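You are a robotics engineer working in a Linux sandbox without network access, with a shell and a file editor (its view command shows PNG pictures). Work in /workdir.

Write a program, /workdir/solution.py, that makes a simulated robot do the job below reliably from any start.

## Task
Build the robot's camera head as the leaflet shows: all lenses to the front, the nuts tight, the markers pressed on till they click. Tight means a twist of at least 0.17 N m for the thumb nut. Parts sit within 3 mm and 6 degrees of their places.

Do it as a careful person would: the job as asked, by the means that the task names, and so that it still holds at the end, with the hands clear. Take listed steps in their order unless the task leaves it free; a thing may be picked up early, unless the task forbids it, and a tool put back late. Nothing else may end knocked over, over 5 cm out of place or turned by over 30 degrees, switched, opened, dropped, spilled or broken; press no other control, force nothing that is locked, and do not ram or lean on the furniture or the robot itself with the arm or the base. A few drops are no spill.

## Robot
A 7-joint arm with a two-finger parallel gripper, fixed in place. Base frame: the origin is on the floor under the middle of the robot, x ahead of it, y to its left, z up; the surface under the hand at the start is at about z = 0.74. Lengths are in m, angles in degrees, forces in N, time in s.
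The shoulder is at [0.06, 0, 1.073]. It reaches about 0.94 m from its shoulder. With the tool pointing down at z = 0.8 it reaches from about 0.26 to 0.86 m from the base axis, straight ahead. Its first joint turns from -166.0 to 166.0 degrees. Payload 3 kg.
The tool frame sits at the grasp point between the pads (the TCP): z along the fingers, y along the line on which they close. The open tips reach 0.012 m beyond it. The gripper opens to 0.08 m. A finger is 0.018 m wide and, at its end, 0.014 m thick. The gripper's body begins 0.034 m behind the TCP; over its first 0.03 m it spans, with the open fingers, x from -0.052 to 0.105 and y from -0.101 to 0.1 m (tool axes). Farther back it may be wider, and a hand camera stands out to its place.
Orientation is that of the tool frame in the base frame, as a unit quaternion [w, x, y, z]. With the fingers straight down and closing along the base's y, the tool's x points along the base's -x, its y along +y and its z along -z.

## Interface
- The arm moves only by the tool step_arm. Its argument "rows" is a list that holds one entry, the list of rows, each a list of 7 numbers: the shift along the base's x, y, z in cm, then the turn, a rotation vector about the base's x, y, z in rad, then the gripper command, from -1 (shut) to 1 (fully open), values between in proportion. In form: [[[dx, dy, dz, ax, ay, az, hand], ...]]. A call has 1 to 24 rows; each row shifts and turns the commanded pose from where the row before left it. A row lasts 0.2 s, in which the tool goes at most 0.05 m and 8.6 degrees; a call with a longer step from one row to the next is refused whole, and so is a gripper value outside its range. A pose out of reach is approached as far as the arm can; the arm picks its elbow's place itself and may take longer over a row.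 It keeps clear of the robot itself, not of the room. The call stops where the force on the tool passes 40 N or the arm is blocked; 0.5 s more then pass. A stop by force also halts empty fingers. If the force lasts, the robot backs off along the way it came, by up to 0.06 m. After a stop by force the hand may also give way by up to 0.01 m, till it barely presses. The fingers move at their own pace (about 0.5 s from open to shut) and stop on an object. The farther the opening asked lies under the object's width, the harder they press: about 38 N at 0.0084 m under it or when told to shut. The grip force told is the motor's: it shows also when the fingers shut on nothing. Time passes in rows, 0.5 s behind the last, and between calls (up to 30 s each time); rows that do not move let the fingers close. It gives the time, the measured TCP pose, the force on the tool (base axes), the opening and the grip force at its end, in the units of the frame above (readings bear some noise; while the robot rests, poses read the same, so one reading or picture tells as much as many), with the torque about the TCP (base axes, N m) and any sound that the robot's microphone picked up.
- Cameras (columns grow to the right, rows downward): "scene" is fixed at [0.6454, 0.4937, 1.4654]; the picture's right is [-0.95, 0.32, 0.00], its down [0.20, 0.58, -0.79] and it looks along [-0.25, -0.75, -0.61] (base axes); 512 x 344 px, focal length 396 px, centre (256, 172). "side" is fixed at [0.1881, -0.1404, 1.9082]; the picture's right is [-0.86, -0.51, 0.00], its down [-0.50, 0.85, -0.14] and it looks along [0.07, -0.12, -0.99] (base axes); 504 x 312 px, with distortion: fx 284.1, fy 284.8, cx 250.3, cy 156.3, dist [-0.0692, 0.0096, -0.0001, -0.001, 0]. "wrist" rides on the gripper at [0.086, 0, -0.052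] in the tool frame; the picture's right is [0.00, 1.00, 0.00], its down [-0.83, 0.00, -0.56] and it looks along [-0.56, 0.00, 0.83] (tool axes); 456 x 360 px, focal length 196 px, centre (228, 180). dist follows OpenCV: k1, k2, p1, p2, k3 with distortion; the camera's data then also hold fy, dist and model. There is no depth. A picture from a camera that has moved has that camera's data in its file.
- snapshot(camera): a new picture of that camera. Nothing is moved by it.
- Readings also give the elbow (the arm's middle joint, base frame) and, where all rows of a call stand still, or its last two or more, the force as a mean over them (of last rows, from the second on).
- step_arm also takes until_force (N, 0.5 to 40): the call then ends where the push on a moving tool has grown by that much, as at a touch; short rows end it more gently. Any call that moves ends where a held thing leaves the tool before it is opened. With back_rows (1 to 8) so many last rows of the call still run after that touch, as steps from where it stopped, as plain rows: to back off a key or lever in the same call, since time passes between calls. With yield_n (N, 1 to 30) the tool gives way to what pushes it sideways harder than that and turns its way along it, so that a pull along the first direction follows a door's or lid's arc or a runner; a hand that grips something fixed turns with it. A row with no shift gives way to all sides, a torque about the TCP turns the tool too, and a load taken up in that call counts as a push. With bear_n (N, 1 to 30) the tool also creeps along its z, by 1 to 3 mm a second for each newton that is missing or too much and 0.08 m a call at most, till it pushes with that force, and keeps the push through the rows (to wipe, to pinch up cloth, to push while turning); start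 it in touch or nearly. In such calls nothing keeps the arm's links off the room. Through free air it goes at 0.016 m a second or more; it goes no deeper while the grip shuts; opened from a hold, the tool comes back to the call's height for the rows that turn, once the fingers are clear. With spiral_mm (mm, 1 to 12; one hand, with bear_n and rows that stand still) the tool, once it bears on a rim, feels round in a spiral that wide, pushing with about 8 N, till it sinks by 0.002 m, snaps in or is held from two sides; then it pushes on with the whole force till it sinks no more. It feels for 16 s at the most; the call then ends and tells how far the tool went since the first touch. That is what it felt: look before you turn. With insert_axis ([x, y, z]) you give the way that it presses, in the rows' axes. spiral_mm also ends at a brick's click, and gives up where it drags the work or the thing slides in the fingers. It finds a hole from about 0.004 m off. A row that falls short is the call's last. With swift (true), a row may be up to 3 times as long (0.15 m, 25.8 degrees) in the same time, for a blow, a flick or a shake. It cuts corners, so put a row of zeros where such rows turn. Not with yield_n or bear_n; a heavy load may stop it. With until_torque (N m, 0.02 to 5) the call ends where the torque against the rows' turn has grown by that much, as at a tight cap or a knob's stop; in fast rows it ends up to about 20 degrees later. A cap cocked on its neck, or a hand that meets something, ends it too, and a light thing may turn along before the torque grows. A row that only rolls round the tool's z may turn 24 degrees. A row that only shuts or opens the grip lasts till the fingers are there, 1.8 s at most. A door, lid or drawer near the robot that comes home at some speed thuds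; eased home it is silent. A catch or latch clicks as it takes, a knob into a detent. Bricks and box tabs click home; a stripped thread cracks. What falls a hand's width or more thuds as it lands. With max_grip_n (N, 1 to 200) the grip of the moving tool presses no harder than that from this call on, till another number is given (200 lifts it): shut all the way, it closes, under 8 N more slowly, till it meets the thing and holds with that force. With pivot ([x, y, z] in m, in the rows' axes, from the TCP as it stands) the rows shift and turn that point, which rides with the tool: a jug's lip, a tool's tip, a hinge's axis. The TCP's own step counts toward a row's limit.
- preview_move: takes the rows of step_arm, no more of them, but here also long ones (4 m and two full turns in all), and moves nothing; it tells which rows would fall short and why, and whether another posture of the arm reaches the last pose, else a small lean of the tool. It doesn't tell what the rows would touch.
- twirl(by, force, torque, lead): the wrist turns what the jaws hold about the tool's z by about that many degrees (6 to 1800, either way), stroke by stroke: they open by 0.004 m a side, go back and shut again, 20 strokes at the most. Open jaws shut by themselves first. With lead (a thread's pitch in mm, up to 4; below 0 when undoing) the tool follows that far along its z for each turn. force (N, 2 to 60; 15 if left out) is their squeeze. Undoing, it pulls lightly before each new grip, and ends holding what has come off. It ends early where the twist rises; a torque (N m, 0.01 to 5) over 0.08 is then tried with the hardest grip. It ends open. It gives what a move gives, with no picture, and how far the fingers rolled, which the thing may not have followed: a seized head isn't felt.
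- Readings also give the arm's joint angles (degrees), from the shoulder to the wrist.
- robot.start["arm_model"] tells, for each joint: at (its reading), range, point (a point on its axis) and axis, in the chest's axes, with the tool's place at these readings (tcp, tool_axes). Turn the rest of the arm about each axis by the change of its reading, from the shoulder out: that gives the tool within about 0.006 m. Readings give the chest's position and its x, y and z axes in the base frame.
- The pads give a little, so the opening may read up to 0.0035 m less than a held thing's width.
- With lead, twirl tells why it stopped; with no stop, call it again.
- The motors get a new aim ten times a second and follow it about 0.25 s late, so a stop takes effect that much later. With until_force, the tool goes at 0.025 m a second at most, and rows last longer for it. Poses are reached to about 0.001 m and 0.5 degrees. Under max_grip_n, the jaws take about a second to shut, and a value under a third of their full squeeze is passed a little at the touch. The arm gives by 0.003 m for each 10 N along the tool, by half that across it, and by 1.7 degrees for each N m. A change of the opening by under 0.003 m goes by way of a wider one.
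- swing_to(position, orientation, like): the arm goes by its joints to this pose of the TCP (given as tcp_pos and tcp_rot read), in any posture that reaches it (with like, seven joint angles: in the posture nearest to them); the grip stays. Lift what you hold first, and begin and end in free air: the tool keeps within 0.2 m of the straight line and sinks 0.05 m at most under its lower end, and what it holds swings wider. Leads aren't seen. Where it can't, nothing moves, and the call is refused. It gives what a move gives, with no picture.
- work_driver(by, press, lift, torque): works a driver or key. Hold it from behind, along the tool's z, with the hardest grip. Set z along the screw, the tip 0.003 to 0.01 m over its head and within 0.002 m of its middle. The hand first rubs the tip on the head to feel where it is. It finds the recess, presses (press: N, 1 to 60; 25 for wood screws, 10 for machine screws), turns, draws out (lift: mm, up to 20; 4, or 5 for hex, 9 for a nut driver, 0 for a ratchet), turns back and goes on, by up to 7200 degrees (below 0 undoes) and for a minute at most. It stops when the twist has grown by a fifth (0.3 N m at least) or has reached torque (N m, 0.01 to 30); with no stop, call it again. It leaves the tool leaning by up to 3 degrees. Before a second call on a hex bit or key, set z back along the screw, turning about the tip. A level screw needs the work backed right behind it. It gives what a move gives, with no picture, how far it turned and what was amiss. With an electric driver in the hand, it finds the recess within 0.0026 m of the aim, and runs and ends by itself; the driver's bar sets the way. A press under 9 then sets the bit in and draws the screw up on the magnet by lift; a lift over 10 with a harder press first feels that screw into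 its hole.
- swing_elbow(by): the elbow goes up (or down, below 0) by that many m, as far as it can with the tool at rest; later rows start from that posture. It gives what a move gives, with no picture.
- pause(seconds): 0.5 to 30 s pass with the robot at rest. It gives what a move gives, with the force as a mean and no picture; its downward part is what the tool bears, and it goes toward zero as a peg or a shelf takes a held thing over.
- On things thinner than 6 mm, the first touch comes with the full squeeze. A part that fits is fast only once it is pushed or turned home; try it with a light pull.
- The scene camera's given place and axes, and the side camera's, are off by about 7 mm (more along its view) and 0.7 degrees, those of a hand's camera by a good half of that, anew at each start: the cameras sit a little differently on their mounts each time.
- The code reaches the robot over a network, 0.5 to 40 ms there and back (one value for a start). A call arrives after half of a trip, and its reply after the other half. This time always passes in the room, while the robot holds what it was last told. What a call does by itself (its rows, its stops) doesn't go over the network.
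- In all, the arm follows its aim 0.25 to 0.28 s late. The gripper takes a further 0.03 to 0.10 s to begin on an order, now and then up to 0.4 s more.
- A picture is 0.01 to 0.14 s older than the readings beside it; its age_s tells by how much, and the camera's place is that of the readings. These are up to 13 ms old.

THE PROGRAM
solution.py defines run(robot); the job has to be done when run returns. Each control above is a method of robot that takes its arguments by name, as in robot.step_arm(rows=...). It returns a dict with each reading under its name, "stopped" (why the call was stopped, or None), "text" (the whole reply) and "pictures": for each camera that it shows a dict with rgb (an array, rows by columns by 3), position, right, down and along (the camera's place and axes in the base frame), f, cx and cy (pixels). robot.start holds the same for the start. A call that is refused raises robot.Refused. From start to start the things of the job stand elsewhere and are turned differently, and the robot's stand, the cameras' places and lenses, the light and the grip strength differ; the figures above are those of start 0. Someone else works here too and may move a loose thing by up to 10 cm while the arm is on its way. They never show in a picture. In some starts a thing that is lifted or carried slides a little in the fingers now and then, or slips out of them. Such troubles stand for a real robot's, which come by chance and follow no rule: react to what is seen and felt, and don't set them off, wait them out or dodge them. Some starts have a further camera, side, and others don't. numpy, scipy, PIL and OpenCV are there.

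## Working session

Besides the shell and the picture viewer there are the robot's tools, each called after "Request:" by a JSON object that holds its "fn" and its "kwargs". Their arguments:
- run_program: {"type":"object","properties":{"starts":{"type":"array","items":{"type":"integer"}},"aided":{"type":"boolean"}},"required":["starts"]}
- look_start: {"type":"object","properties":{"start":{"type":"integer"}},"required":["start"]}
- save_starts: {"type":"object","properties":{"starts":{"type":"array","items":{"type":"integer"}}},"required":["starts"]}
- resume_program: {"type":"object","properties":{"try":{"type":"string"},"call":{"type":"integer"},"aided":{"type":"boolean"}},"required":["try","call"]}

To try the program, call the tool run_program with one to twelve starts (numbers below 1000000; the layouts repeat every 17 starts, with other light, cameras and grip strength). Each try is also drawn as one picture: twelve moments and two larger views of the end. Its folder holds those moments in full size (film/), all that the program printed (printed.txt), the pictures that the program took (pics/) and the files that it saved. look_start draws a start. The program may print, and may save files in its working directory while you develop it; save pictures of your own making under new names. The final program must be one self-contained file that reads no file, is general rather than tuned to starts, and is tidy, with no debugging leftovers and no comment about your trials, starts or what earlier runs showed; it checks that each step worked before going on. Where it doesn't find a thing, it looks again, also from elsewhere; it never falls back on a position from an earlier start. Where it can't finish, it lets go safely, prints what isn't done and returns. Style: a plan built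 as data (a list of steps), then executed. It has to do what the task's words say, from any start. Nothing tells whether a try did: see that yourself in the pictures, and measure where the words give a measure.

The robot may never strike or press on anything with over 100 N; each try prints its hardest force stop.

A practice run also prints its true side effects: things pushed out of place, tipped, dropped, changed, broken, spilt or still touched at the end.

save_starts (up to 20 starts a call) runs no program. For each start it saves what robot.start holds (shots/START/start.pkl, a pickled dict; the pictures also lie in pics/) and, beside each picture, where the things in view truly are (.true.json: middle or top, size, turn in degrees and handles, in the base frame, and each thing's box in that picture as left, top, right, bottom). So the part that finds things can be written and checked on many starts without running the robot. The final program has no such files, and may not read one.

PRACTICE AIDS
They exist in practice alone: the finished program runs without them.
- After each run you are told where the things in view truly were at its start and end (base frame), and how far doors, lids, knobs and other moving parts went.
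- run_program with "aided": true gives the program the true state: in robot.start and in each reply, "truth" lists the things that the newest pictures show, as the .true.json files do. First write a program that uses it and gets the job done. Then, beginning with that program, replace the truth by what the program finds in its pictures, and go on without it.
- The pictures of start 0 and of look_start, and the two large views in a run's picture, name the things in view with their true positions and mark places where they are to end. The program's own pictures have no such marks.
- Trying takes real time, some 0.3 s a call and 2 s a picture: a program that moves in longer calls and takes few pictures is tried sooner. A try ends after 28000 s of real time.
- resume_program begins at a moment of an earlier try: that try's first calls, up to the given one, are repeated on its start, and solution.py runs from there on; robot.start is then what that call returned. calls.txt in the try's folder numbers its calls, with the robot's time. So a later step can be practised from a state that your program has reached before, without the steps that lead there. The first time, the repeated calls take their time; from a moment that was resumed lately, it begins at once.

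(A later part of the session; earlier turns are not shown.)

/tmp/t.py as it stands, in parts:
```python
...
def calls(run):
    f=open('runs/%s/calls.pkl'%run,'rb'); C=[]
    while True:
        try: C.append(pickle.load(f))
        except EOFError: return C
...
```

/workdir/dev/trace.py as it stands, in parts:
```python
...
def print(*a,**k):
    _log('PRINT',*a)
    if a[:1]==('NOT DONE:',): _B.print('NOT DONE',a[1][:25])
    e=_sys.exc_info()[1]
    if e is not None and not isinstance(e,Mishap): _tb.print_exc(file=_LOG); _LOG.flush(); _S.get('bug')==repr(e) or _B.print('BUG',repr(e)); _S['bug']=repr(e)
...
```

View /workdir/runs/029_start100/film.png

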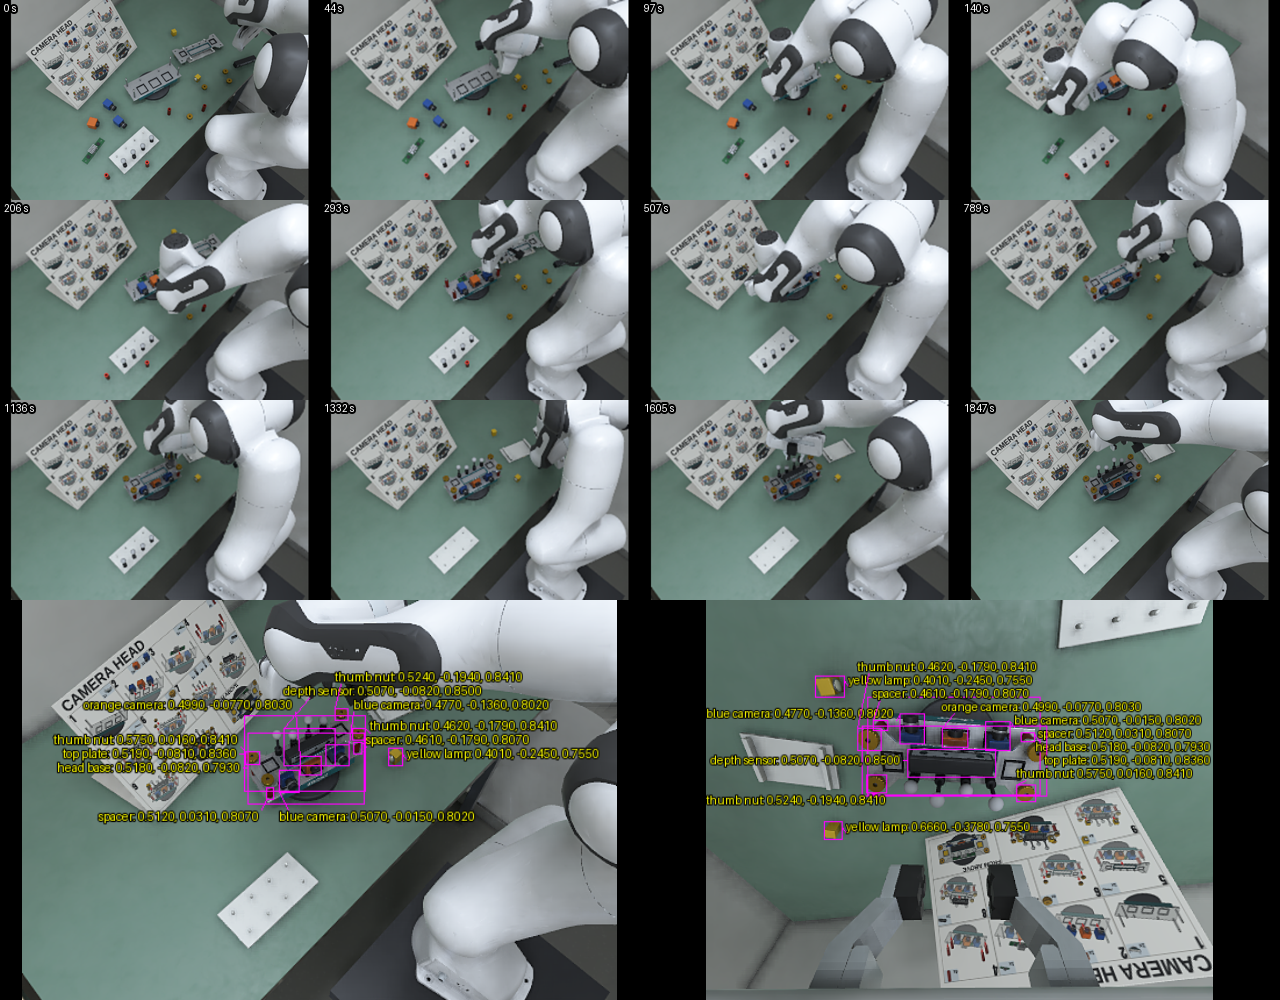

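```bash
cd /workdir && ls runs/029_start100 && ls runs/029_start100/pics | wc -l && ls runs/029_start100/pics | tail -8 && grep -n "" runs/029_start100/calls.txt | sed -n '515,560p' | cut -c1-220; cat src/g_eyes.py
```

```text
calls.txt
film
film.png
pics
printed.txt
solution.py
278
651_wrist.json
651_wrist.png
656_wrist.json
656_wrist.png
659_wrist.json
659_wrist.png
663_wrist.json
663_wrist.png
515:515 1374.7 s swing_to
516:516 1374.7 s snapshot
517:517 1376.9 s swing_to
518:518 1379.0 s swing_to
519:519 1379.9 s step_arm
520:520 1379.9 s snapshot
521:521 1382.7 s step_arm
522:522 1383.9 s step_arm
523:523 1390.3 s swing_to
524:524 1390.3 s snapshot
525:525 1395.2 s swing_to
526:526 1397.5 s swing_to
527:527 1397.5 s snapshot
528:528 1406.9 s swing_to
529:529 1408.8 s swing_to
530:530 1410.2 s step_arm
531:531 1410.2 s snapshot
532:532 1441.1 s step_arm
533:533 1446.8 s swing_to
534:534 1446.8 s snapshot
535:535 1452.2 s swing_to
536:536 1454.5 s swing_to
537:537 1454.5 s snapshot
538:538 1463.7 s swing_to
539:539 1465.5 s swing_to
540:540 1466.9 s step_arm
541:541 1466.9 s snapshot
542:542 1497.8 s step_arm
543:543 1503.3 s swing_to
544:544 1504.8 s step_arm
545:545 1504.8 s snapshot
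546:546 1509.7 s swing_to
547:547 1511.9 s swing_to
548:548 1511.9 s snapshot
549:549 1519.3 s swing_to
550:550 1519.3 s snapshot
551:551 1550.2 s step_arm
552:552 1555.4 s swing_to
553:553 1556.8 s step_arm
554:554 1556.8 s snapshot
555:555 1561.5 s swing_to
556:556 1563.7 s swing_to
557:557 1563.7 s snapshot
558:558 1570.5 s swing_to
559:559 1572.3 s swing_to
560:560 1573.6 s step_arm


# ---------------------------------------------------------------- keeping track of the things

Sighting = namedtuple("Sighting", "quality kind pose evidence")
SURE, GOOD, CLEAR_LEAD = 0.3, 0.5, 15.0
ASKEW, ADRIFT = slack(20, 20, 3, 6, 6, 20), slack(10, 10, 10, 10, 10, 10)


@functools.cache
def rest_models(kind):
    return [kind.model] + [Model(moved(kind.model.solids, rest), 1.0) for rest in rests(kind)[1:]]


def table_places(view, height):
    """The spots of the table's top that the view shows."""
    tone = cv2.GaussianBlur(tones(view.raw), (0, 0), 1.5)
    places = view.on_level(np.stack(np.meshgrid(*map(np.arange, view.size)), -1), height)[..., :2]
    near = np.linalg.norm(places - SHOULDER[:2], axis=-1) < 1.1
    greenness = -tone[..., 1] - tone[..., 2]
    colour = np.median(tone[near & (greenness > np.percentile(greenness[near], 70))], axis=0)
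    mask = near & (np.linalg.norm((tone - colour) * [0.2, 1, 1], axis=-1) < 0.09)
    mask = cv2.morphologyEx(mask.astype(np.uint8), cv2.MORPH_OPEN, np.ones((5, 5)))
    _, labels, stats, _ = cv2.connectedComponentsWithStats(mask)
    areas = stats[1:, cv2.CC_STAT_AREA]
    return places[np.isin(labels, 1 + np.flatnonzero(areas > 0.04 * areas.max()))].astype(np.float32)


def within(kind, a, b, millimetres, degrees):
    """Whether two poses of a thing differ by less than so much."""
    middle = frame(kind.body)
    return bool(np.all(np.less(apart(kind.turned_like(a, b) @ middle, b @ middle), (millimetres, degrees))))


class Bench:
    """What the robot knows of the table and the things on it."""

    def __init__(self, arm):
        self.arm, self.things, self.shunned, self.table = arm, [], [], 0.74
        self.gain, self.correction = np.ones(3), np.eye(4)
        self.outline = np.zeros((0, 2), np.float32)

    def all(self, kind):
        return [thing for thing in self.things if thing.kind is kind]

    def present(self, *without):
        """The things whose places are known."""
        return [thing for thing in self.things if not thing.lost and thing not in without]

    # ---- the table

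    def learn_table(self, views):
        hull = cv2.convexHull(np.vstack([self.outline] + [table_places(view, self.table) for view in views]))
        self.outline = cv2.approxPolyDP(hull, 0.01, True)[:, 0]

    def inside_table(self, points):
        """How far the points are from the table's edge, below zero beyond it."""
        sides = ConvexHull(self.outline).equations
        return -(points[..., :2] @ sides[:, :2].T + sides[:, 2]).max(-1)

    def walls(self):
        """Points up the table's edges, but for the one at the robot: a wall may stand there."""
        corners = cv2.boxPoints(cv2.minAreaRect(self.outline))
        edges = sorted((np.linspace(a, b, 40) for a, b in zip(corners, np.roll(corners, 1, axis=0))),
                       key=lambda edge: radius(edge.mean(0)))
        return np.array([(x, y, self.table + z) for x, y in np.vstack(edges[1:]) for z in np.arange(0, 0.6, 0.05)])

    def room(self, *without):
        standing = [thing for thing in self.present(*without) if thing.host is not self.arm]
        return Room([apply(thing.pose, thing.kind.skin) for thing in standing] + [self.walls()], self.table, self.shunned)

    def tallest(self):
        """The height under which all but the leaflet stays, whether its place is known or not."""
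        return max([self.table + STUD_TOP * MM] + [apply(thing.pose, thing.kind.model.corners)[:, 2].max() for thing in self.present()
                                                   if thing.kind is not LEAFLET and thing.host is not self.arm])

    def free_spots(self, thing):
        """Some places in easy reach where there is room for the thing and the hand, the best first."""
        spots = np.array([polar(r, bearing, self.table) for r in np.arange(0.4, 0.7, 0.03) for bearing in range(-110, 111, 3)])
        clear = np.minimum(cKDTree(self.room(thing).points[:, :2]).query(spots[:, :2])[0], 1.5 * self.inside_table(spots))
        clear -= thing.kind.model.radius
        worth = np.minimum(clear, 0.1) - 0.04 * np.linalg.norm(spots - thing.middle, axis=1)
        worth -= 0.15 * np.abs([radius(spot) - 0.52 for spot in spots])
        chosen = []
        for index in np.argsort(-worth):
            if clear[index] > 0.02 and all(np.linalg.norm(spots[index] - other) > 0.07 for other in chosen):
                chosen.append(spots[index])
        return chosen[:8]

    # ---- the hand's camera

    def look(self):
        picture = self.arm.robot.snapshot(camera="wrist")["pictures"]["wrist"]
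        hand = (hand_in_view(round(self.arm.width)), self.arm.pose)
        return View(picture, [hand]).balanced(self.gain, self.correction)

    def learn_colours(self, views):
        """Takes the table's known colour as the measure of the camera's cast."""
        pixels = np.vstack([view.raw[:220:4, ::4].reshape(-1, 3) for view in views])
        greenness = -tones(pixels)[:, 1:].sum(1)
        self.gain = np.array(COLOURS["table"]) / np.median(pixels[greenness > np.percentile(greenness, 60)], axis=0)

    def balanced(self, views):
        return [view.balanced(self.gain, self.correction) for view in views]

    def calibrate(self, base, near, far, height=None):
        """Learns from views of the base how the camera sits on the hand. Tells whether that worked."""
        def solve(pose, views, spans):
            free = slack(20, 20, 10 * (height is None), yaw=10)
            return fit(BASE.model, pose, self.balanced(views), free, spans, mount=slack(4, 4, 4, 0.6, 0.6, 0.6))

        start = base.pose if height is None else on_floor(BASE, base.pose, height)
        best = max((solve(start @ alike, near, (10, 7, 5, 3, 2, 1.5, 1)) for alike in BASE.lookalikes),
                   key=lambda result: result.support)
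        if best.support < 0.65:
            return False
        self.correction = best.correction
        far = [view for view in self.balanced(far) if fit(BASE.model, best.pose, [view], slack(), (2,)).support > 0.4]
        best = solve(best.pose, near + far, (3, 2, 1.5, 1, 1))
        self.correction, self.table = best.correction, best.pose[2, 3]
        base.put(best.pose)
        return True

    # ---- weighing a guess. The thing, where given, is the known one that the guess stands for.

    def others(self, pose, thing):
        """The kinds and poses of all else. Where the thing bears others, they have moved along with it."""
        whole = thing.root if thing and thing.kind.big else None
        return [(other.kind, pose @ inverse(thing.pose) @ other.pose if other.root is whole else other.pose)
                for other in self.present(thing)]

    def match(self, kind, pose, views, thing=None, free=FLAT, spans=(6, 3, 1.5, 1), pivot=None, most=400):
        """Fits a thing to the views from a guess. Tells how good the match is and how much speaks for it."""
        middle = apply(pose, kind.model.middle)
        sights = [(view.eye, middle + 0.08 * unit(middle - view.eye)) for view in views]
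        others = [(other.model, place) for other, place in self.others(pose, thing) if any(
            distance_to_line(apply(place, other.model.middle), *sight) < kind.model.radius + other.model.radius for sight in sights)]
        if kind.round and pivot is None:
            free = free * np.r_[1, 1, 1, np.abs(pose[:3, 2]) < 0.95]
        result = fit(kind.model, pose, views, free, spans, others, pivot, most=most)
        quality = result.support * likeness(kind.model, result.pose, views, others) * min(1, result.length / 30)
        return Sighting(quality, kind, kind.turned_like(result.pose, pose), result.length * (result.support - 0.45))

    def taken(self, kind, pose, thing=None):
        """Whether the place is off the table, or filled by something that is known."""
        points = apply(pose, kind.skin[::max(1, len(kind.skin) // 200)])
        for other, place in self.others(pose, thing):
            local, corners = apply(inverse(place), points), other.model.corners
            filled = ((local > corners.min(0) - MM) & (local < corners.max(0) + MM)).all(1)
            if filled.any() and other.ledge and not (kind.big and thing is None):
                filled = other.model.contains(local, MM)
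            if filled.mean() > 0.25:
                return True
        return self.inside_table(points.mean(0)) < 0

    def grounded(self, kind, pose):
        """The pose, raised or lowered till a small part stands on the table or on the big thing that lies there."""
        if kind.big:
            return pose
        over = apply(pose, kind.body) * [1, 1, 0] + 2 * UP
        rays = unit(np.array([(x, y, -250) for x in (-1, 1) for y in (-1, 1)]))
        runs = [thing.kind.model.cast(apply(inverse(thing.pose), over), rays @ thing.pose[:3, :3])[0]
                for thing in self.present() if thing.kind.ledge]
        return on_floor(kind, pose, max([self.table] + [2 - np.sort(run)[2] for run in runs]))

    def strays(self, thing, views, middle, half):
        """Sightings round a point, at any height and angle, in which the thing explains what nothing else does."""
        def on_table(view, pixels):
            return self.inside_table(view.on_level(pixels, self.table)) > 0.01

        kind, others, poses = thing.kind, [(other.kind.model, other.pose) for other in self.present(thing)], []
        for pose in rummage(kind.model, [Surprise(view, others, on_table) for view in views], middle, half, self.table):
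            if not any(within(kind, pose, better, 5, 15) for better in poses):
                poses.append(pose)
        found = [self.match(kind, pose, views, thing, ADRIFT) for pose in poses[:6]]
        return [sighting for sighting in found if not self.taken(kind, sighting.pose, thing)]

    def ways(self, thing, views, free):
        """How well each of the ways in which the thing might lie there fits the views, the best first."""
        kind, sightings, found = thing.kind, [], []
        poses = [thing.pose @ alike for alike in kind.lookalikes]
        if thing.tumbled:
            spot = spot_under(kind, thing.pose)
            poses += [self.grounded(kind, spot @ turn("z", yaw) @ rest)
                      for rest in rests(kind) for yaw in range(0, 360, 90) if not kind.big]
            sightings = self.strays(thing, views, thing.middle, 0.04) if len(views) > 1 else []
        sightings += [self.match(kind, pose, views, thing, free) for pose in poses]
        for sighting in sorted(sightings, key=lambda way: -way.evidence):
            if not any(within(kind, sighting.pose, better.pose, 8, 25) for better in found):
                found.append(sighting)
        return found

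    # ---- searching

    def evidence(self, views, middle, half, floor):
        """The evidence over a level, open to a search but for what is off the table or behind the leaflet."""
        evidence = Evidence(views, middle, half, floor, 4 * MM, LEVELS)
        evidence.open = self.inside_table(evidence.places) > 0
        for leaflet in self.all(LEAFLET):
            local = (evidence.places - leaflet.pose[:2, 3]) @ leaflet.pose[:2, :2]
            evidence.open &= (np.abs(local[:, 0]) > 0.21) | (local[:, 1] < 0)
        return evidence

    def floors(self, views, middle, half, ledges):
        """The evidence over the table round a point, and over such ledges there."""
        near = [thing for thing in self.present() if thing.kind in ledges
                and np.linalg.norm((thing.middle - middle)[:2]) < half + thing.kind.model.radius]
        return [self.evidence(views, middle, half, self.table)] + [
            self.evidence(views, thing.middle, thing.kind.model.radius + 0.02, thing.pose[2, 3] + thing.kind.ledge * MM)
            for thing in near]

    def sightings(self, kind, floors, views, thing=None, tumbled=False):
        """The free places at which the views may show such a thing, the likeliest first."""
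        found, highest = [], np.inf if tumbled or kind.big else self.table + (TRAY_TOP + 1) * MM
        for number, evidence in itertools.product(range(len(rests(kind)) if tumbled else 1), floors):
            rest, model = rests(kind)[number], rest_models(kind)[number]
            step = 3 if kind is LEAFLET else 6 if model.radius > 0.05 else 15
            turns = range(0, kind.period if abs(rest[2, 2]) > 0.5 else 360, step)
            poses = (self.grounded(kind, spot @ rest) for _, spot in search(model, evidence, turns, 24))
            poses = (pose for pose in poses if pose[2, 3] < highest and not self.taken(kind, pose, thing))
            for pose in itertools.islice(poses, 3 if kind.big or number else 9):
                near = nearest_views(views, kind.model, pose, 4)
                matches = [self.match(kind, pose @ alike, near, thing, spans=(5, 3, 1.5), most=120)
                           for alike in kind.lookalikes[:1 if number else None] if near]
                found += sorted(matches, key=lambda sighting: sighting.evidence)[-1:]
        return sorted((sighting for sighting in found if not self.taken(kind, sighting.pose, thing)),
                      key=lambda sighting: -sighting.quality)

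    def find(self, thing, views, middle, half):
        """The places round a point at which the views may show this thing, the likeliest first."""
        if thing.kind.big:
            heights = {thing.pose[2, 3]} | ({self.table, self.table + RAILS * MM} if thing.kind is TOP_PLATE else set())
            floors = [self.evidence(views, middle, half + thing.kind.model.radius, height) for height in heights]
        else:
            floors = self.floors(views, middle, half, (TRAY, STAND, BASE, TOP_PLATE) if thing.tumbled else (TRAY,))
        return self.sightings(thing.kind, floors, views, thing, thing.tumbled and not thing.kind.big)

    def take_stock(self, wanted, views, least=SURE, tumbled=False):
        """Adds the wanted things that are still missing, the big ones first. Returns the kinds that it can't find."""
        def missing():
            return list(Counter(wanted) - Counter(thing.kind for thing in self.things))

        def admit(kinds, floors):
            found = [sighting for kind in kinds for sighting in self.sightings(kind, floors, views, tumbled=tumbled)]
            for quality, kind, pose, _ in sorted(found, key=lambda sighting: -sighting.quality):
                if quality > least and kind in missing() and not self.taken(kind, pose):
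                    self.things.append(Thing(kind, pose, tumbled and not kind.big))

        if LEAFLET in missing():
            admit([LEAFLET], [Evidence(views, SHOULDER, 1.1, self.table, 6 * MM, [0])])
        low, high = self.outline.min(0), self.outline.max(0)
        table = self.evidence(views, (low + high) / 2, (high - low).max() / 2 + 0.05, self.table)
        admit([kind for kind in missing() if kind.big and kind is not LEAFLET], [table])
        trays = [self.evidence(views, tray.middle, 0.13, self.table + TRAY_TOP * MM) for tray in self.all(TRAY)]
        admit([kind for kind in missing() if not kind.big], [table, *trays])
        return missing()

    def follow(self, thing, view):
        """Finds the thing anew in the view. Tells whether it was still about in its place."""
        kind, before = thing.kind, thing.pose
        best = self.match(kind, before, [view], thing, spans=(8, 4, 2, 1.5, 1))
        if best.quality < GOOD:
            best = max([best, *self.find(thing, [view], thing.middle, 0.14)], key=lambda sighting: sighting.quality)
        if best.quality < SURE:
            thing.lost = True
            raise Mishap(f"the {kind.name} is not where it was")
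        thing.shift(kind.turned_like(best.pose, before))
        stayed = within(kind, thing.pose, before, 4, 6)
        thing.examined &= stayed
        return stayed

    def review(self, views, fallen):
        """Finds out whether a fallen part has shifted or toppled its loose neighbours."""
        for thing in self.present(fallen):
            if thing.host is None and not thing.kind.big and np.linalg.norm(thing.middle - fallen.middle) < 0.15:
                seen = self.match(thing.kind, thing.pose, views, thing)
                if seen.quality > GOOD and seen.evidence > CLEAR_LEAD:
                    thing.shift(seen.pose)
                elif seen.quality < SURE and seen.evidence < -CLEAR_LEAD:
                    thing.come_loose(thing.pose, lost=True)

    def notice(self, view, thing):
        """Follows a loose part that has come to lie next to the thing. Tells whether there is one."""
        loose = [other for other in self.things if other.host is None and not other.kind.big and other is not thing
                 and np.linalg.norm(other.middle - thing.middle) < 0.22]
        floors = self.floors([view], thing.middle, 0.1, ())
        for kind in dict.fromkeys(other.kind for other in loose):
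            for quality, _, pose, evidence in self.sightings(kind, floors, [view])[:1]:
                gone = [other for other in loose if other.kind is kind and self.match(kind, other.pose, [view], other).quality < SURE]
                if quality > GOOD and evidence > CLEAR_LEAD and gone:
                    other = min(gone, key=lambda other: apart(other.pose, pose)[0])
                    other.put(pose)
                    other.examined = other.lost = False
                    return True
        return False
```

```bash
cd /workdir && sed -n '484,516p' runs/029_start100/calls.txt | tr '\n' ';'; ls runs/029_start100/pics/*.png | tail -36 | head -14; cat > dev/pm.py <<'E'
import sys,glob,cv2,numpy as np
run=sys.argv[1]; a=[x for x in sys.argv[2:] if '=' not in x]; o=dict(x.split('=') for x in sys.argv[2:] if '=' in x)
F=sorted(glob.glob('/workdir/runs/%s/pics/*.png'%run),key=lambda f:int(f.split('/')[-1].split('_')[0]))
sel=[]
for x in a:
    lo,hi=(map(int,x.split('-')) if '-' in x else (int(x),int(x)))
    sel+=[f for f in F if lo<=int(f.split('/')[-1].split('_')[0])<=hi]
s=float(o.get('s',1)); cols=int(o.get('cols',3)); I=[]
for f in sel:
    im=cv2.resize(cv2.imread(f),(int(456*s),int(360*s)),interpolation=cv2.INTER_CUBIC if s>1 else cv2.INTER_AREA); cv2.putText(im,f.split('/')[-1].split('_')[0],(3,14),0,.5,(0,255,255),1); I.append(im)
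while len(I)%cols: I.append(0*I[0])
cv2.imwrite('/workdir/v/a.png',np.vstack([np.hstack(I[i:i+cols]) for i in range(0,len(I),cols)])); print(len(sel))
E
```

```text
484 1321.1 s step_arm;485 1321.1 s snapshot;486 1324.1 s step_arm;487 1326.0 s swing_to;488 1331.8 s step_arm;489 1331.8 s snapshot;490 1332.8 s step_arm;491 1334.3 s step_arm;492 1335.2 s step_arm;493 1335.2 s snapshot;494 1336.6 s step_arm;495 1339.8 s step_arm;496 1342.0 s swing_to;497 1343.8 s swing_to;498 1348.6 s step_arm;499 1348.6 s snapshot;500 1350.6 s step_arm;501 1350.6 s snapshot;502 1353.7 s step_arm;503 1355.5 s step_arm;504 1356.2 s step_arm;505 1359.5 s step_arm;506 1360.6 s step_arm;507 1361.8 s step_arm;508 1363.5 s step_arm;509 1363.5 s snapshot;510 1365.5 s step_arm;511 1368.8 s swing_to;512 1369.9 s step_arm;513 1370.0 s snapshot;514 1372.4 s swing_to;515 1374.7 s swing_to;516 1374.7 s snapshot;runs/029_start100/pics/528_wrist.png
runs/029_start100/pics/532_wrist.png
runs/029_start100/pics/536_wrist.png
runs/029_start100/pics/541_wrist.png
runs/029_start100/pics/545_wrist.png
runs/029_start100/pics/551_wrist.png
runs/029_start100/pics/553_wrist.png
runs/029_start100/pics/561_wrist.png
runs/029_start100/pics/565_wrist.png
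runs/029_start100/pics/568_wrist.png
runs/029_start100/pics/572_wrist.png
runs/029_start100/pics/576_wrist.png
runs/029_start100/pics/579_wrist.png
runs/029_start100/pics/584_wrist.png
```

```bash
cd /workdir && python dev/pm.py 029_start100 545-576 cols=3
```

```text
8
```

View /workdir/v/a.png

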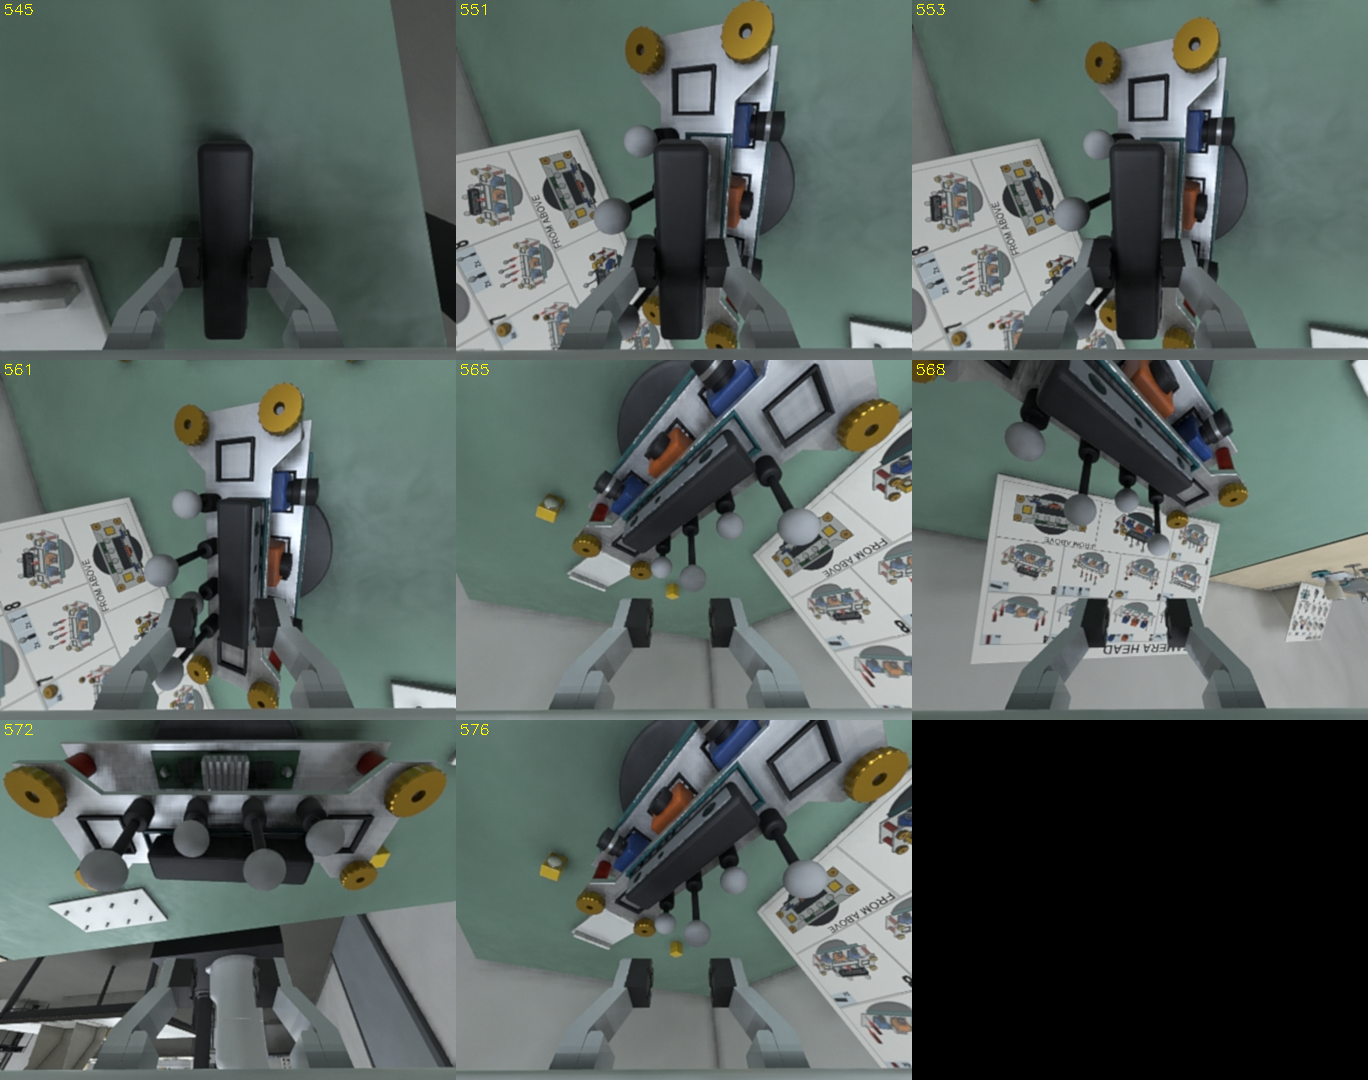

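```bash
cd /workdir && cat src/b_parts.py
```

```text
# ---------------------------------------------------------------- the parts
# Sizes in mm. Each part's origin lies under the middle of its body, and its front faces -y.

COLOURS = {
    "table": (108, 128, 111), "metal": (175, 175, 172), "white": (220, 220, 212), "ball": (165, 165, 165),
    "dark": (42, 42, 42), "foot": (64, 64, 65), "steel": (92, 93, 90), "teal": (42, 84, 90),
    "blue": (56, 85, 150), "orange": (205, 110, 56), "red": (115, 42, 30), "yellow": (165, 136, 44),
    "brass": (148, 112, 38), "bore": (48, 20, 12), "green": (58, 102, 70), "hand": (140, 142, 142),
}
PAINT = {name: index for index, name in enumerate(COLOURS)}
FORWARD = turn("x", 90)
STUDS = [(-108, -32), (-108, 32), (108, -32), (108, 32)]
TRAY_PINS = [(x, y) for x in (-69, -23, 23, 69) for y in (-24, 24)]
DECK, STUD_TOP, SPACER_HEIGHT, PLATE, RAILS, TRAY_TOP = 46.0, 105.0, 42.0, 6.0, 20.0, 8.0


def pocket(x, y, width, depth, floor, paint):
    """Four low walls round a place of the given inner size."""
    a, b, wall, z = width / 2, depth / 2, 2.3, (floor, floor + 4.8)
    return [box((x - a - wall, x + a + wall), (y + s * b, y + s * (b + wall))[::s], z, paint) for s in (-1, 1)] + \
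           [box((x + s * a, x + s * (a + wall))[::s], (y - b - wall, y + b + wall), z, paint) for s in (-1, 1)]


def sheet(outline, z, paint):
    """A flat piece whose top catches the light while its sides stay dim."""
    return [prism(outline, (z[1] - 0.3, z[1]), paint), prism(outline, (z[0], z[1] - 0.3), "steel", traced=False)]


def rectangle(a, b):
    return [(-a, -b), (a, -b), (a, b), (-a, b)]


def hole(radius, x, y, z, paint):
    return rod(radius, (z - 0.1, z + 0.02), paint, at(x, y), 16)


def base_solids():
    solids = sheet(rectangle(119.6, 44.55), (DECK - 6, DECK), "metal")
    solids += [rod(73.65, (0, 14.9), "foot", sides=40), rod(25, (14.9, DECK - 6), "foot", traced=False),
               box((-94.7, 94.7), (-47.85, -44.55), (29.2, DECK - 0.1), "teal")]
    for x, width in ((-62, 32.2), (0, 38.2), (62, 32.2)):
        solids += pocket(x, -16, width, 36.2, DECK, "dark")
    solids += [rod(3, (DECK, STUD_TOP - 2), "steel", at(x, y), 12, traced=False) for x, y in STUDS]
    return solids + [rod(2.5, (DECK, DECK + 10), "steel", at(x, 28), 12, traced=False) for x in (-47, 47)]


def top_plate_solids():
    solids = sheet(rectangle(90, 27), (0, PLATE), "metal")
    for s in (-1, 1):
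        end = [(s * x, k * y) for x, y in ((78, 27), (94, 44), (120, 44)) for k in (-1, 1)]
        solids += sheet(end, (0, PLATE), "metal") + pocket(s * 84, 0, 23.7, 23.7, PLATE, "dark")
    solids += pocket(0, -11, 111.7, 25.7, PLATE, "teal")
    return solids + [rod(3, (PLATE, PLATE + 10), "steel", at(x, 18), 12, traced=False) for x in (-54, -18, 18, 54)]


def stand_solids():
    rails = [box((x - 5, x + 5), (-41, 41), (4, RAILS), "metal", traced=False) for x in (-60, 60)]
    return rails + [box((-72, 72), (-45, 45), (0, 4), "metal", traced=False)]


def tray_solids():
    pins = [rod(3, (TRAY_TOP, TRAY_TOP + 10), "steel", at(x, y), 12, traced=False) for x, y in TRAY_PINS]
    return sheet(rectangle(91.5, 44.3), (0, TRAY_TOP), "white") + pins


def leaflet_solids():
    prop = [(x, y, z) for x in (-210, 210) for y, z in ((10, 0), (170, 0), (140, 235))]
    face = moved([box((-210, 210), (0, 297), (-2, 0), "white")], turn("x", 60))
    return face + [Solid(np.array(prop) * MM, "steel", False)]


def board_solids():
    chips = [box((x - 6.7, x + 6.7), (-6.7, 6.7), (3, 6), "dark") for x in (-29.4, 29.4)]
    holes = [hole(3, x, 0, 3, "table") for x in (-47, 47)]
    heat_sink = sheet(rectangle(16, 11), (3, 22), "metal")
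    return [box((-54.8, 54.8), (-12.7, 12.7), (0, 3), "green")] + heat_sink + chips + holes


def blue_camera_solids():
    axis = at(z=18.3) @ FORWARD
    lens = [rod(9, (16.9, 22), "dark", axis), rod(10.6, (22, 38.8), "dark", axis)]
    return [box((-14.85, 14.85), (-16.9, 16.9), (0, 32.3), "blue", 2)] + lens


def orange_camera_solids():
    return [box((-17.85, 17.85), (-16.7, 16.7), (0, 34.3), "orange", 2.5), rod(11, (16.7, 24.6), "dark", at(z=19) @ FORWARD)]


def lamp_solids():
    return [box((-11, 11), (-11, 11), (0, 30.2), "yellow", 2), rod(9.1, (11, 14), "metal", at(z=18.9) @ FORWARD)]


def spacer_solids():
    return [rod(7.3, (0, SPACER_HEIGHT), "red"), rod(3.4, (-0.02, SPACER_HEIGHT + 0.02), "bore", sides=16)]


def nut_solids():
    return [rod(12.3, (5.7, 15.1), "brass"), rod(7, (0, 5.7), "brass"), rod(3, (-0.02, 15.12), "bore", sides=16)]


def sensor_solids():
    lenses = [rod(r, (11.8, 11.9), "dark", at(x, 0, 15.3) @ FORWARD) for x, r in ((-36.5, 5.1), (8.2, 3.4), (36.5, 5.1))]
    window = box((-51, 51), (-11.8, -11.7), (8, 23), "steel", traced=False)
    return [box((-54.7, 54.7), (-11.7, 11.7), (0, 26.6), "dark", 3), window] + lenses


def marker_solids(height):
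    return [rod(7.3, (0, 17.2), "dark"), rod(2.8, (17.2, height - 8), "dark", sides=12), ball(9.5, height, "ball")]


@functools.cache
def hand_in_view(opening):
    """The fingers and the palm's edge as the hand's camera sees them, in tool axes."""
    half = opening / 2
    sections = [(9, 0, 14, 12), (9, 0, 17, -6), (10.5, 4, 26, -28), (10.5, 4, 26, -36)]
    fingers = [Solid(np.array([(k * x, s * (half + y), z) for x, *ys, z in sections for k in (-1, 1) for y in ys]) * MM,
                     "hand", False) for s in (-1, 1)]
    return Model(fingers + [box((-21, 21), (-100, 100), (-50, -35), "hand", traced=False)])


# A grip closes along an axis through a middle. That middle lies at one of the spots on the pads: (x, z) in tool axes.
Grip = namedtuple("Grip", "middle axis width spots cost")
PAD_CORNERS = [(-4, 7), (4, 7), (-6, 9), (6, 9)]


def deep(*depths):
    return [(0, depth) for depth in depths]


class Kind:
    """A sort of thing: its shape and how it may be gripped.

    After a turn by the period it is the same; after a turn by alike only a close look tells the difference."""

    def __init__(self, name, solids, grips=(), period=360, alike=360, reversible=False, ledge=None, pitch=3.0):
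        self.name, self.grips, self.period, self.ledge = name, grips, period, ledge
        self.model = Model(solids, pitch / 2 * MM)
        self.skin = skin(solids, pitch * MM)
        self.body = (solids[0].points.min(0) + solids[0].points.max(0)) / 2
        self.round, self.big = period < 90, self.model.radius > 0.08
        ends = [np.eye(4)] + [frame(2 * self.body) @ turn("x", 180)] * reversible
        self.turns = np.array([end @ turn("z", angle) for end in ends for angle in range(0, 360, period)])
        self.lookalikes = [turn("z", angle) for angle in range(0, 360, alike)]

    def turned_like(self, pose, other):
        """The same thing in the same place, its axes as near as they can be to those of another pose."""
        pose = max(pose @ self.turns, key=lambda same: (same * other)[:3, :3].sum())
        between = inverse(pose) @ other
        spin = np.degrees(np.arctan2(between[1, 0] - between[0, 1], between[0, 0] + between[1, 1]))
        return pose @ turn("z", spin * self.round)


ROUND = 15
BASE = Kind("base", base_solids(), alike=180, ledge=DECK)
STAND = Kind("stand", stand_solids(), period=180, ledge=RAILS)
PLATE_ON_STAND = Kind("top plate", moved(top_plate_solids(), at(z=RAILS)) + stand_solids(), alike=180)
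TRAY = Kind("tray", tray_solids(), period=180, ledge=TRAY_TOP)
LEAFLET = Kind("leaflet", leaflet_solids(), pitch=10.0)
BLUE_CAMERA = Kind("blue camera", blue_camera_solids(), [
    Grip((0, -3, 23), "x", 30, deep(5, 2), 0), Grip((0, -11, 18), "y", 56, deep(7, 3), 4),
    Grip((0, -3, 16), "z", 32, deep(10, 6), 0), Grip((0, 0, 12), "x", 30, deep(10, 6), 4)])
ORANGE_CAMERA = Kind("orange camera", orange_camera_solids(), [
    Grip((0, 0, 25), "x", 36, deep(4, 1), 0), Grip((0, -4, 19), "y", 42, deep(7, 3), 4),
    Grip((0, 0, 17), "z", 34, deep(10, 6), 0), Grip((0, 0, 13), "x", 36, deep(10, 6), 4)], alike=90)
LAMP = Kind("lamp", lamp_solids(), [
    Grip((0, 0, 22), "x", 22, deep(5, 2, 8), 0), Grip((0, -1.5, 21), "y", 25, deep(5, 2, 8), 1),
    Grip((0, 0, 15), "z", 30, deep(8, 5), 0), Grip((0, 0, 10), "x", 22, deep(5, 8), 4)], alike=90)
BOARD = Kind("circuit board", board_solids(), [
    Grip((0, 0, 16), "x", 32, deep(6, 8), 0), Grip((0, 0, 16), "y", 22, deep(4, 6, 8), 1),
    Grip((0, 0, 18.5), "x", 32, deep(8) + PAD_CORNERS, 4), Grip((0, 0, 11), "z", 22, deep(8), 4)], period=180)
SPACER = Kind("spacer", spacer_solids(), [
    Grip((0, 0, 33), "x", 15, deep(3) + PAD_CORNERS, 0), Grip((0, 0, 21), "x", 15, deep(6, 9), 2),
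    Grip((0, 0, 21), "z", 42, deep(7, 9), 2)], period=ROUND, reversible=True)
TOP_PLATE = Kind("top plate", top_plate_solids(), [
    Grip((x, 0, 3), "y", 54, deep(depth), cost + abs(x) / 3) for x in (0, -20, 20, -40, 40)
    for depth, cost in ((5, 0), (10.5, 15))] + [Grip((0, 18, 13), "x", 42, deep(8), 40)], alike=180, ledge=PLATE)
NUT = Kind("thumb nut", nut_solids(), [
    Grip((0, 0, 10), "x", 24, deep(5.5, 8.5) + PAD_CORNERS, 0), Grip((0, 0, 8.5), "x", 24, PAD_CORNERS, 2),
    Grip((0, 0, 7.5), "z", 15, deep(6), 2)], period=ROUND)
SHORT_MARKER, LONG_MARKER = (
    Kind(name, marker_solids(height), [Grip((0, 0, height), "x", 19, deep(0, 3, 6) + PAD_CORNERS[:2], 0)], period=ROUND)
    for name, height in (("short marker", 36.3), ("long marker", 62.4)))
SENSOR = Kind("depth sensor", sensor_solids(), [
    Grip((x, 0, 18), "y", 24, deep(6, 11), abs(x) / 5) for x in (2, 34, -38)] + [
    Grip((x, 0, 13.3), axis, width, deep(3, 7), abs(x) / 6) for x in (-38, 0, 38) for axis, width in (("y", 24), ("z", 27))],
    alike=180)
```

```bash
cd /workdir && python - <<'E'
L=open('runs/029_start103/calls.txt').read().strip().split('\n')
print(';'.join(l.replace(' s ',' ').replace('step_arm','a').replace('snapshot','LOOK').replace('swing_to','sw') for l in L[325:]))
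E
ls runs/029_start103/pics/*.png | tail -40 | xargs -n1 basename | tr '\n' ' '; ls runs/029_start103/pics/*.png | wc -l; grep -c snapshot runs/029_start103/calls.txt
```

```text
326 818.6 sw;327 818.6 LOOK;328 820.1 a;329 821.5 a;330 827.5 a;331 828.4 a;332 829.4 a;333 831.1 a;334 831.1 LOOK;335 832.5 sw;336 833.2 a;337 833.2 LOOK;338 834.9 a;339 882.8 twirl;340 883.6 a;341 931.3 twirl;342 932.0 a;343 997.3 twirl;344 998.1 a;345 999.2 a;346 1000.0 a;347 1000.7 a;348 1001.5 a;349 1002.2 a;350 1002.9 a;351 1003.6 a;352 1004.4 a;353 1005.1 a;354 1006.6 a;355 1008.4 a;356 1010.9 sw;357 1014.9 a;358 1014.9 LOOK;359 1016.2 a;360 1017.7 a;361 1018.7 a;362 1018.7 LOOK;363 1020.0 a;364 1021.0 a;365 1022.7 a;366 1024.4 a;367 1028.4 sw;368 1028.4 LOOK;369 1031.7 sw;370 1031.7 LOOK;371 1035.0 sw;372 1035.0 LOOK;373 1043.3 sw;374 1046.4 a;375 1046.4 LOOK;376 1048.3 a;377 1051.4 sw;378 1054.5 a;379 1054.5 LOOK;380 1057.7 a;381 1061.1 sw;382 1064.1 a;383 1064.1 LOOK;384 1069.3 a;385 1071.0 sw;386 1074.9 a;387 1074.9 LOOK;388 1076.0 a;389 1077.5 a;390 1078.5 a;391 1078.5 LOOK;392 1079.8 a;393 1081.9 a;394 1085.7 sw;395 1086.6 a;396 1090.2 sw;397 1090.2 LOOK;398 1093.5 sw;399 1093.5 LOOK;400 1096.8 sw;401 1096.8 LOOK;402 1105.1 sw;403 1107.8 a;404 1107.8 LOOK;405 1109.5 a;406 1111.5 sw;407 1114.5 a;408 1114.5 LOOK;409 1117.8 a;410 1121.5 sw;411 1124.5 a;412 1124.5 LOOK;413 1128.8 a;414 1131.4 sw;415 1134.4 a;416 1134.4 LOOK;417 1140.2 a;418 1143.0 sw;419 1147.3 a;420 1147.3 LOOK;421 1148.7 a;422 1150.2 a;423 1151.1 a;424 1151.1 LOOK;425 1152.5 a;426 1154.7 a;427 1157.8 sw;428 1162.3 a;429 1162.3 LOOK;430 1166.1 a;431 1167.8 a;432 1169.8 a;433 1171.4 sw;434 1173.0 sw;435 1177.4 a;436 1177.4 LOOK;437 1179.8 a;438 1181.6 a;439 1182.7 a;440 1182.8 LOOK;441 1185.3 a;442 1187.0 a;443 1188.1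 a;444 1188.1 LOOK;445 1190.7 a;446 1192.4 a;447 1193.6 a;448 1193.6 LOOK;449 1196.0 a;450 1197.7 a;451 1198.9 a;452 1198.9 LOOK;453 1201.3 a;454 1203.0 a;455 1204.2 a;456 1204.2 LOOK;457 1206.6 a;458 1208.4 a;459 1209.6 a;460 1209.6 LOOK;461 1212.0 a;462 1213.7 a;463 1214.9 a;464 1214.9 LOOK;465 1217.3 a;466 1219.6 a;467 1221.9 sw
289_wrist.png 292_wrist.png 316_wrist.png 320_wrist.png 324_wrist.png 332_wrist.png 335_wrist.png 363_wrist.png 367_wrist.png 371_wrist.png 379_wrist.png 382_wrist.png 406_wrist.png 410_wrist.png 416_wrist.png 418_wrist.png 420_wrist.png 423_wrist.png 428_wrist.png 432_wrist.png 436_wrist.png 440_wrist.png 446_wrist.png 448_wrist.png 450_wrist.png 454_wrist.png 458_wrist.png 462_wrist.png 466_wrist.png 470_wrist.png 474_wrist.png 479_wrist.png 487_wrist.png 491_wrist.png 495_wrist.png 499_wrist.png 503_wrist.png 507_wrist.png 511_wrist.png 515_wrist.png 106
103
```

```bash
cd /workdir && python dev/pm.py 029_start103 406-474 cols=5 s=0.62
```

```text
19
```

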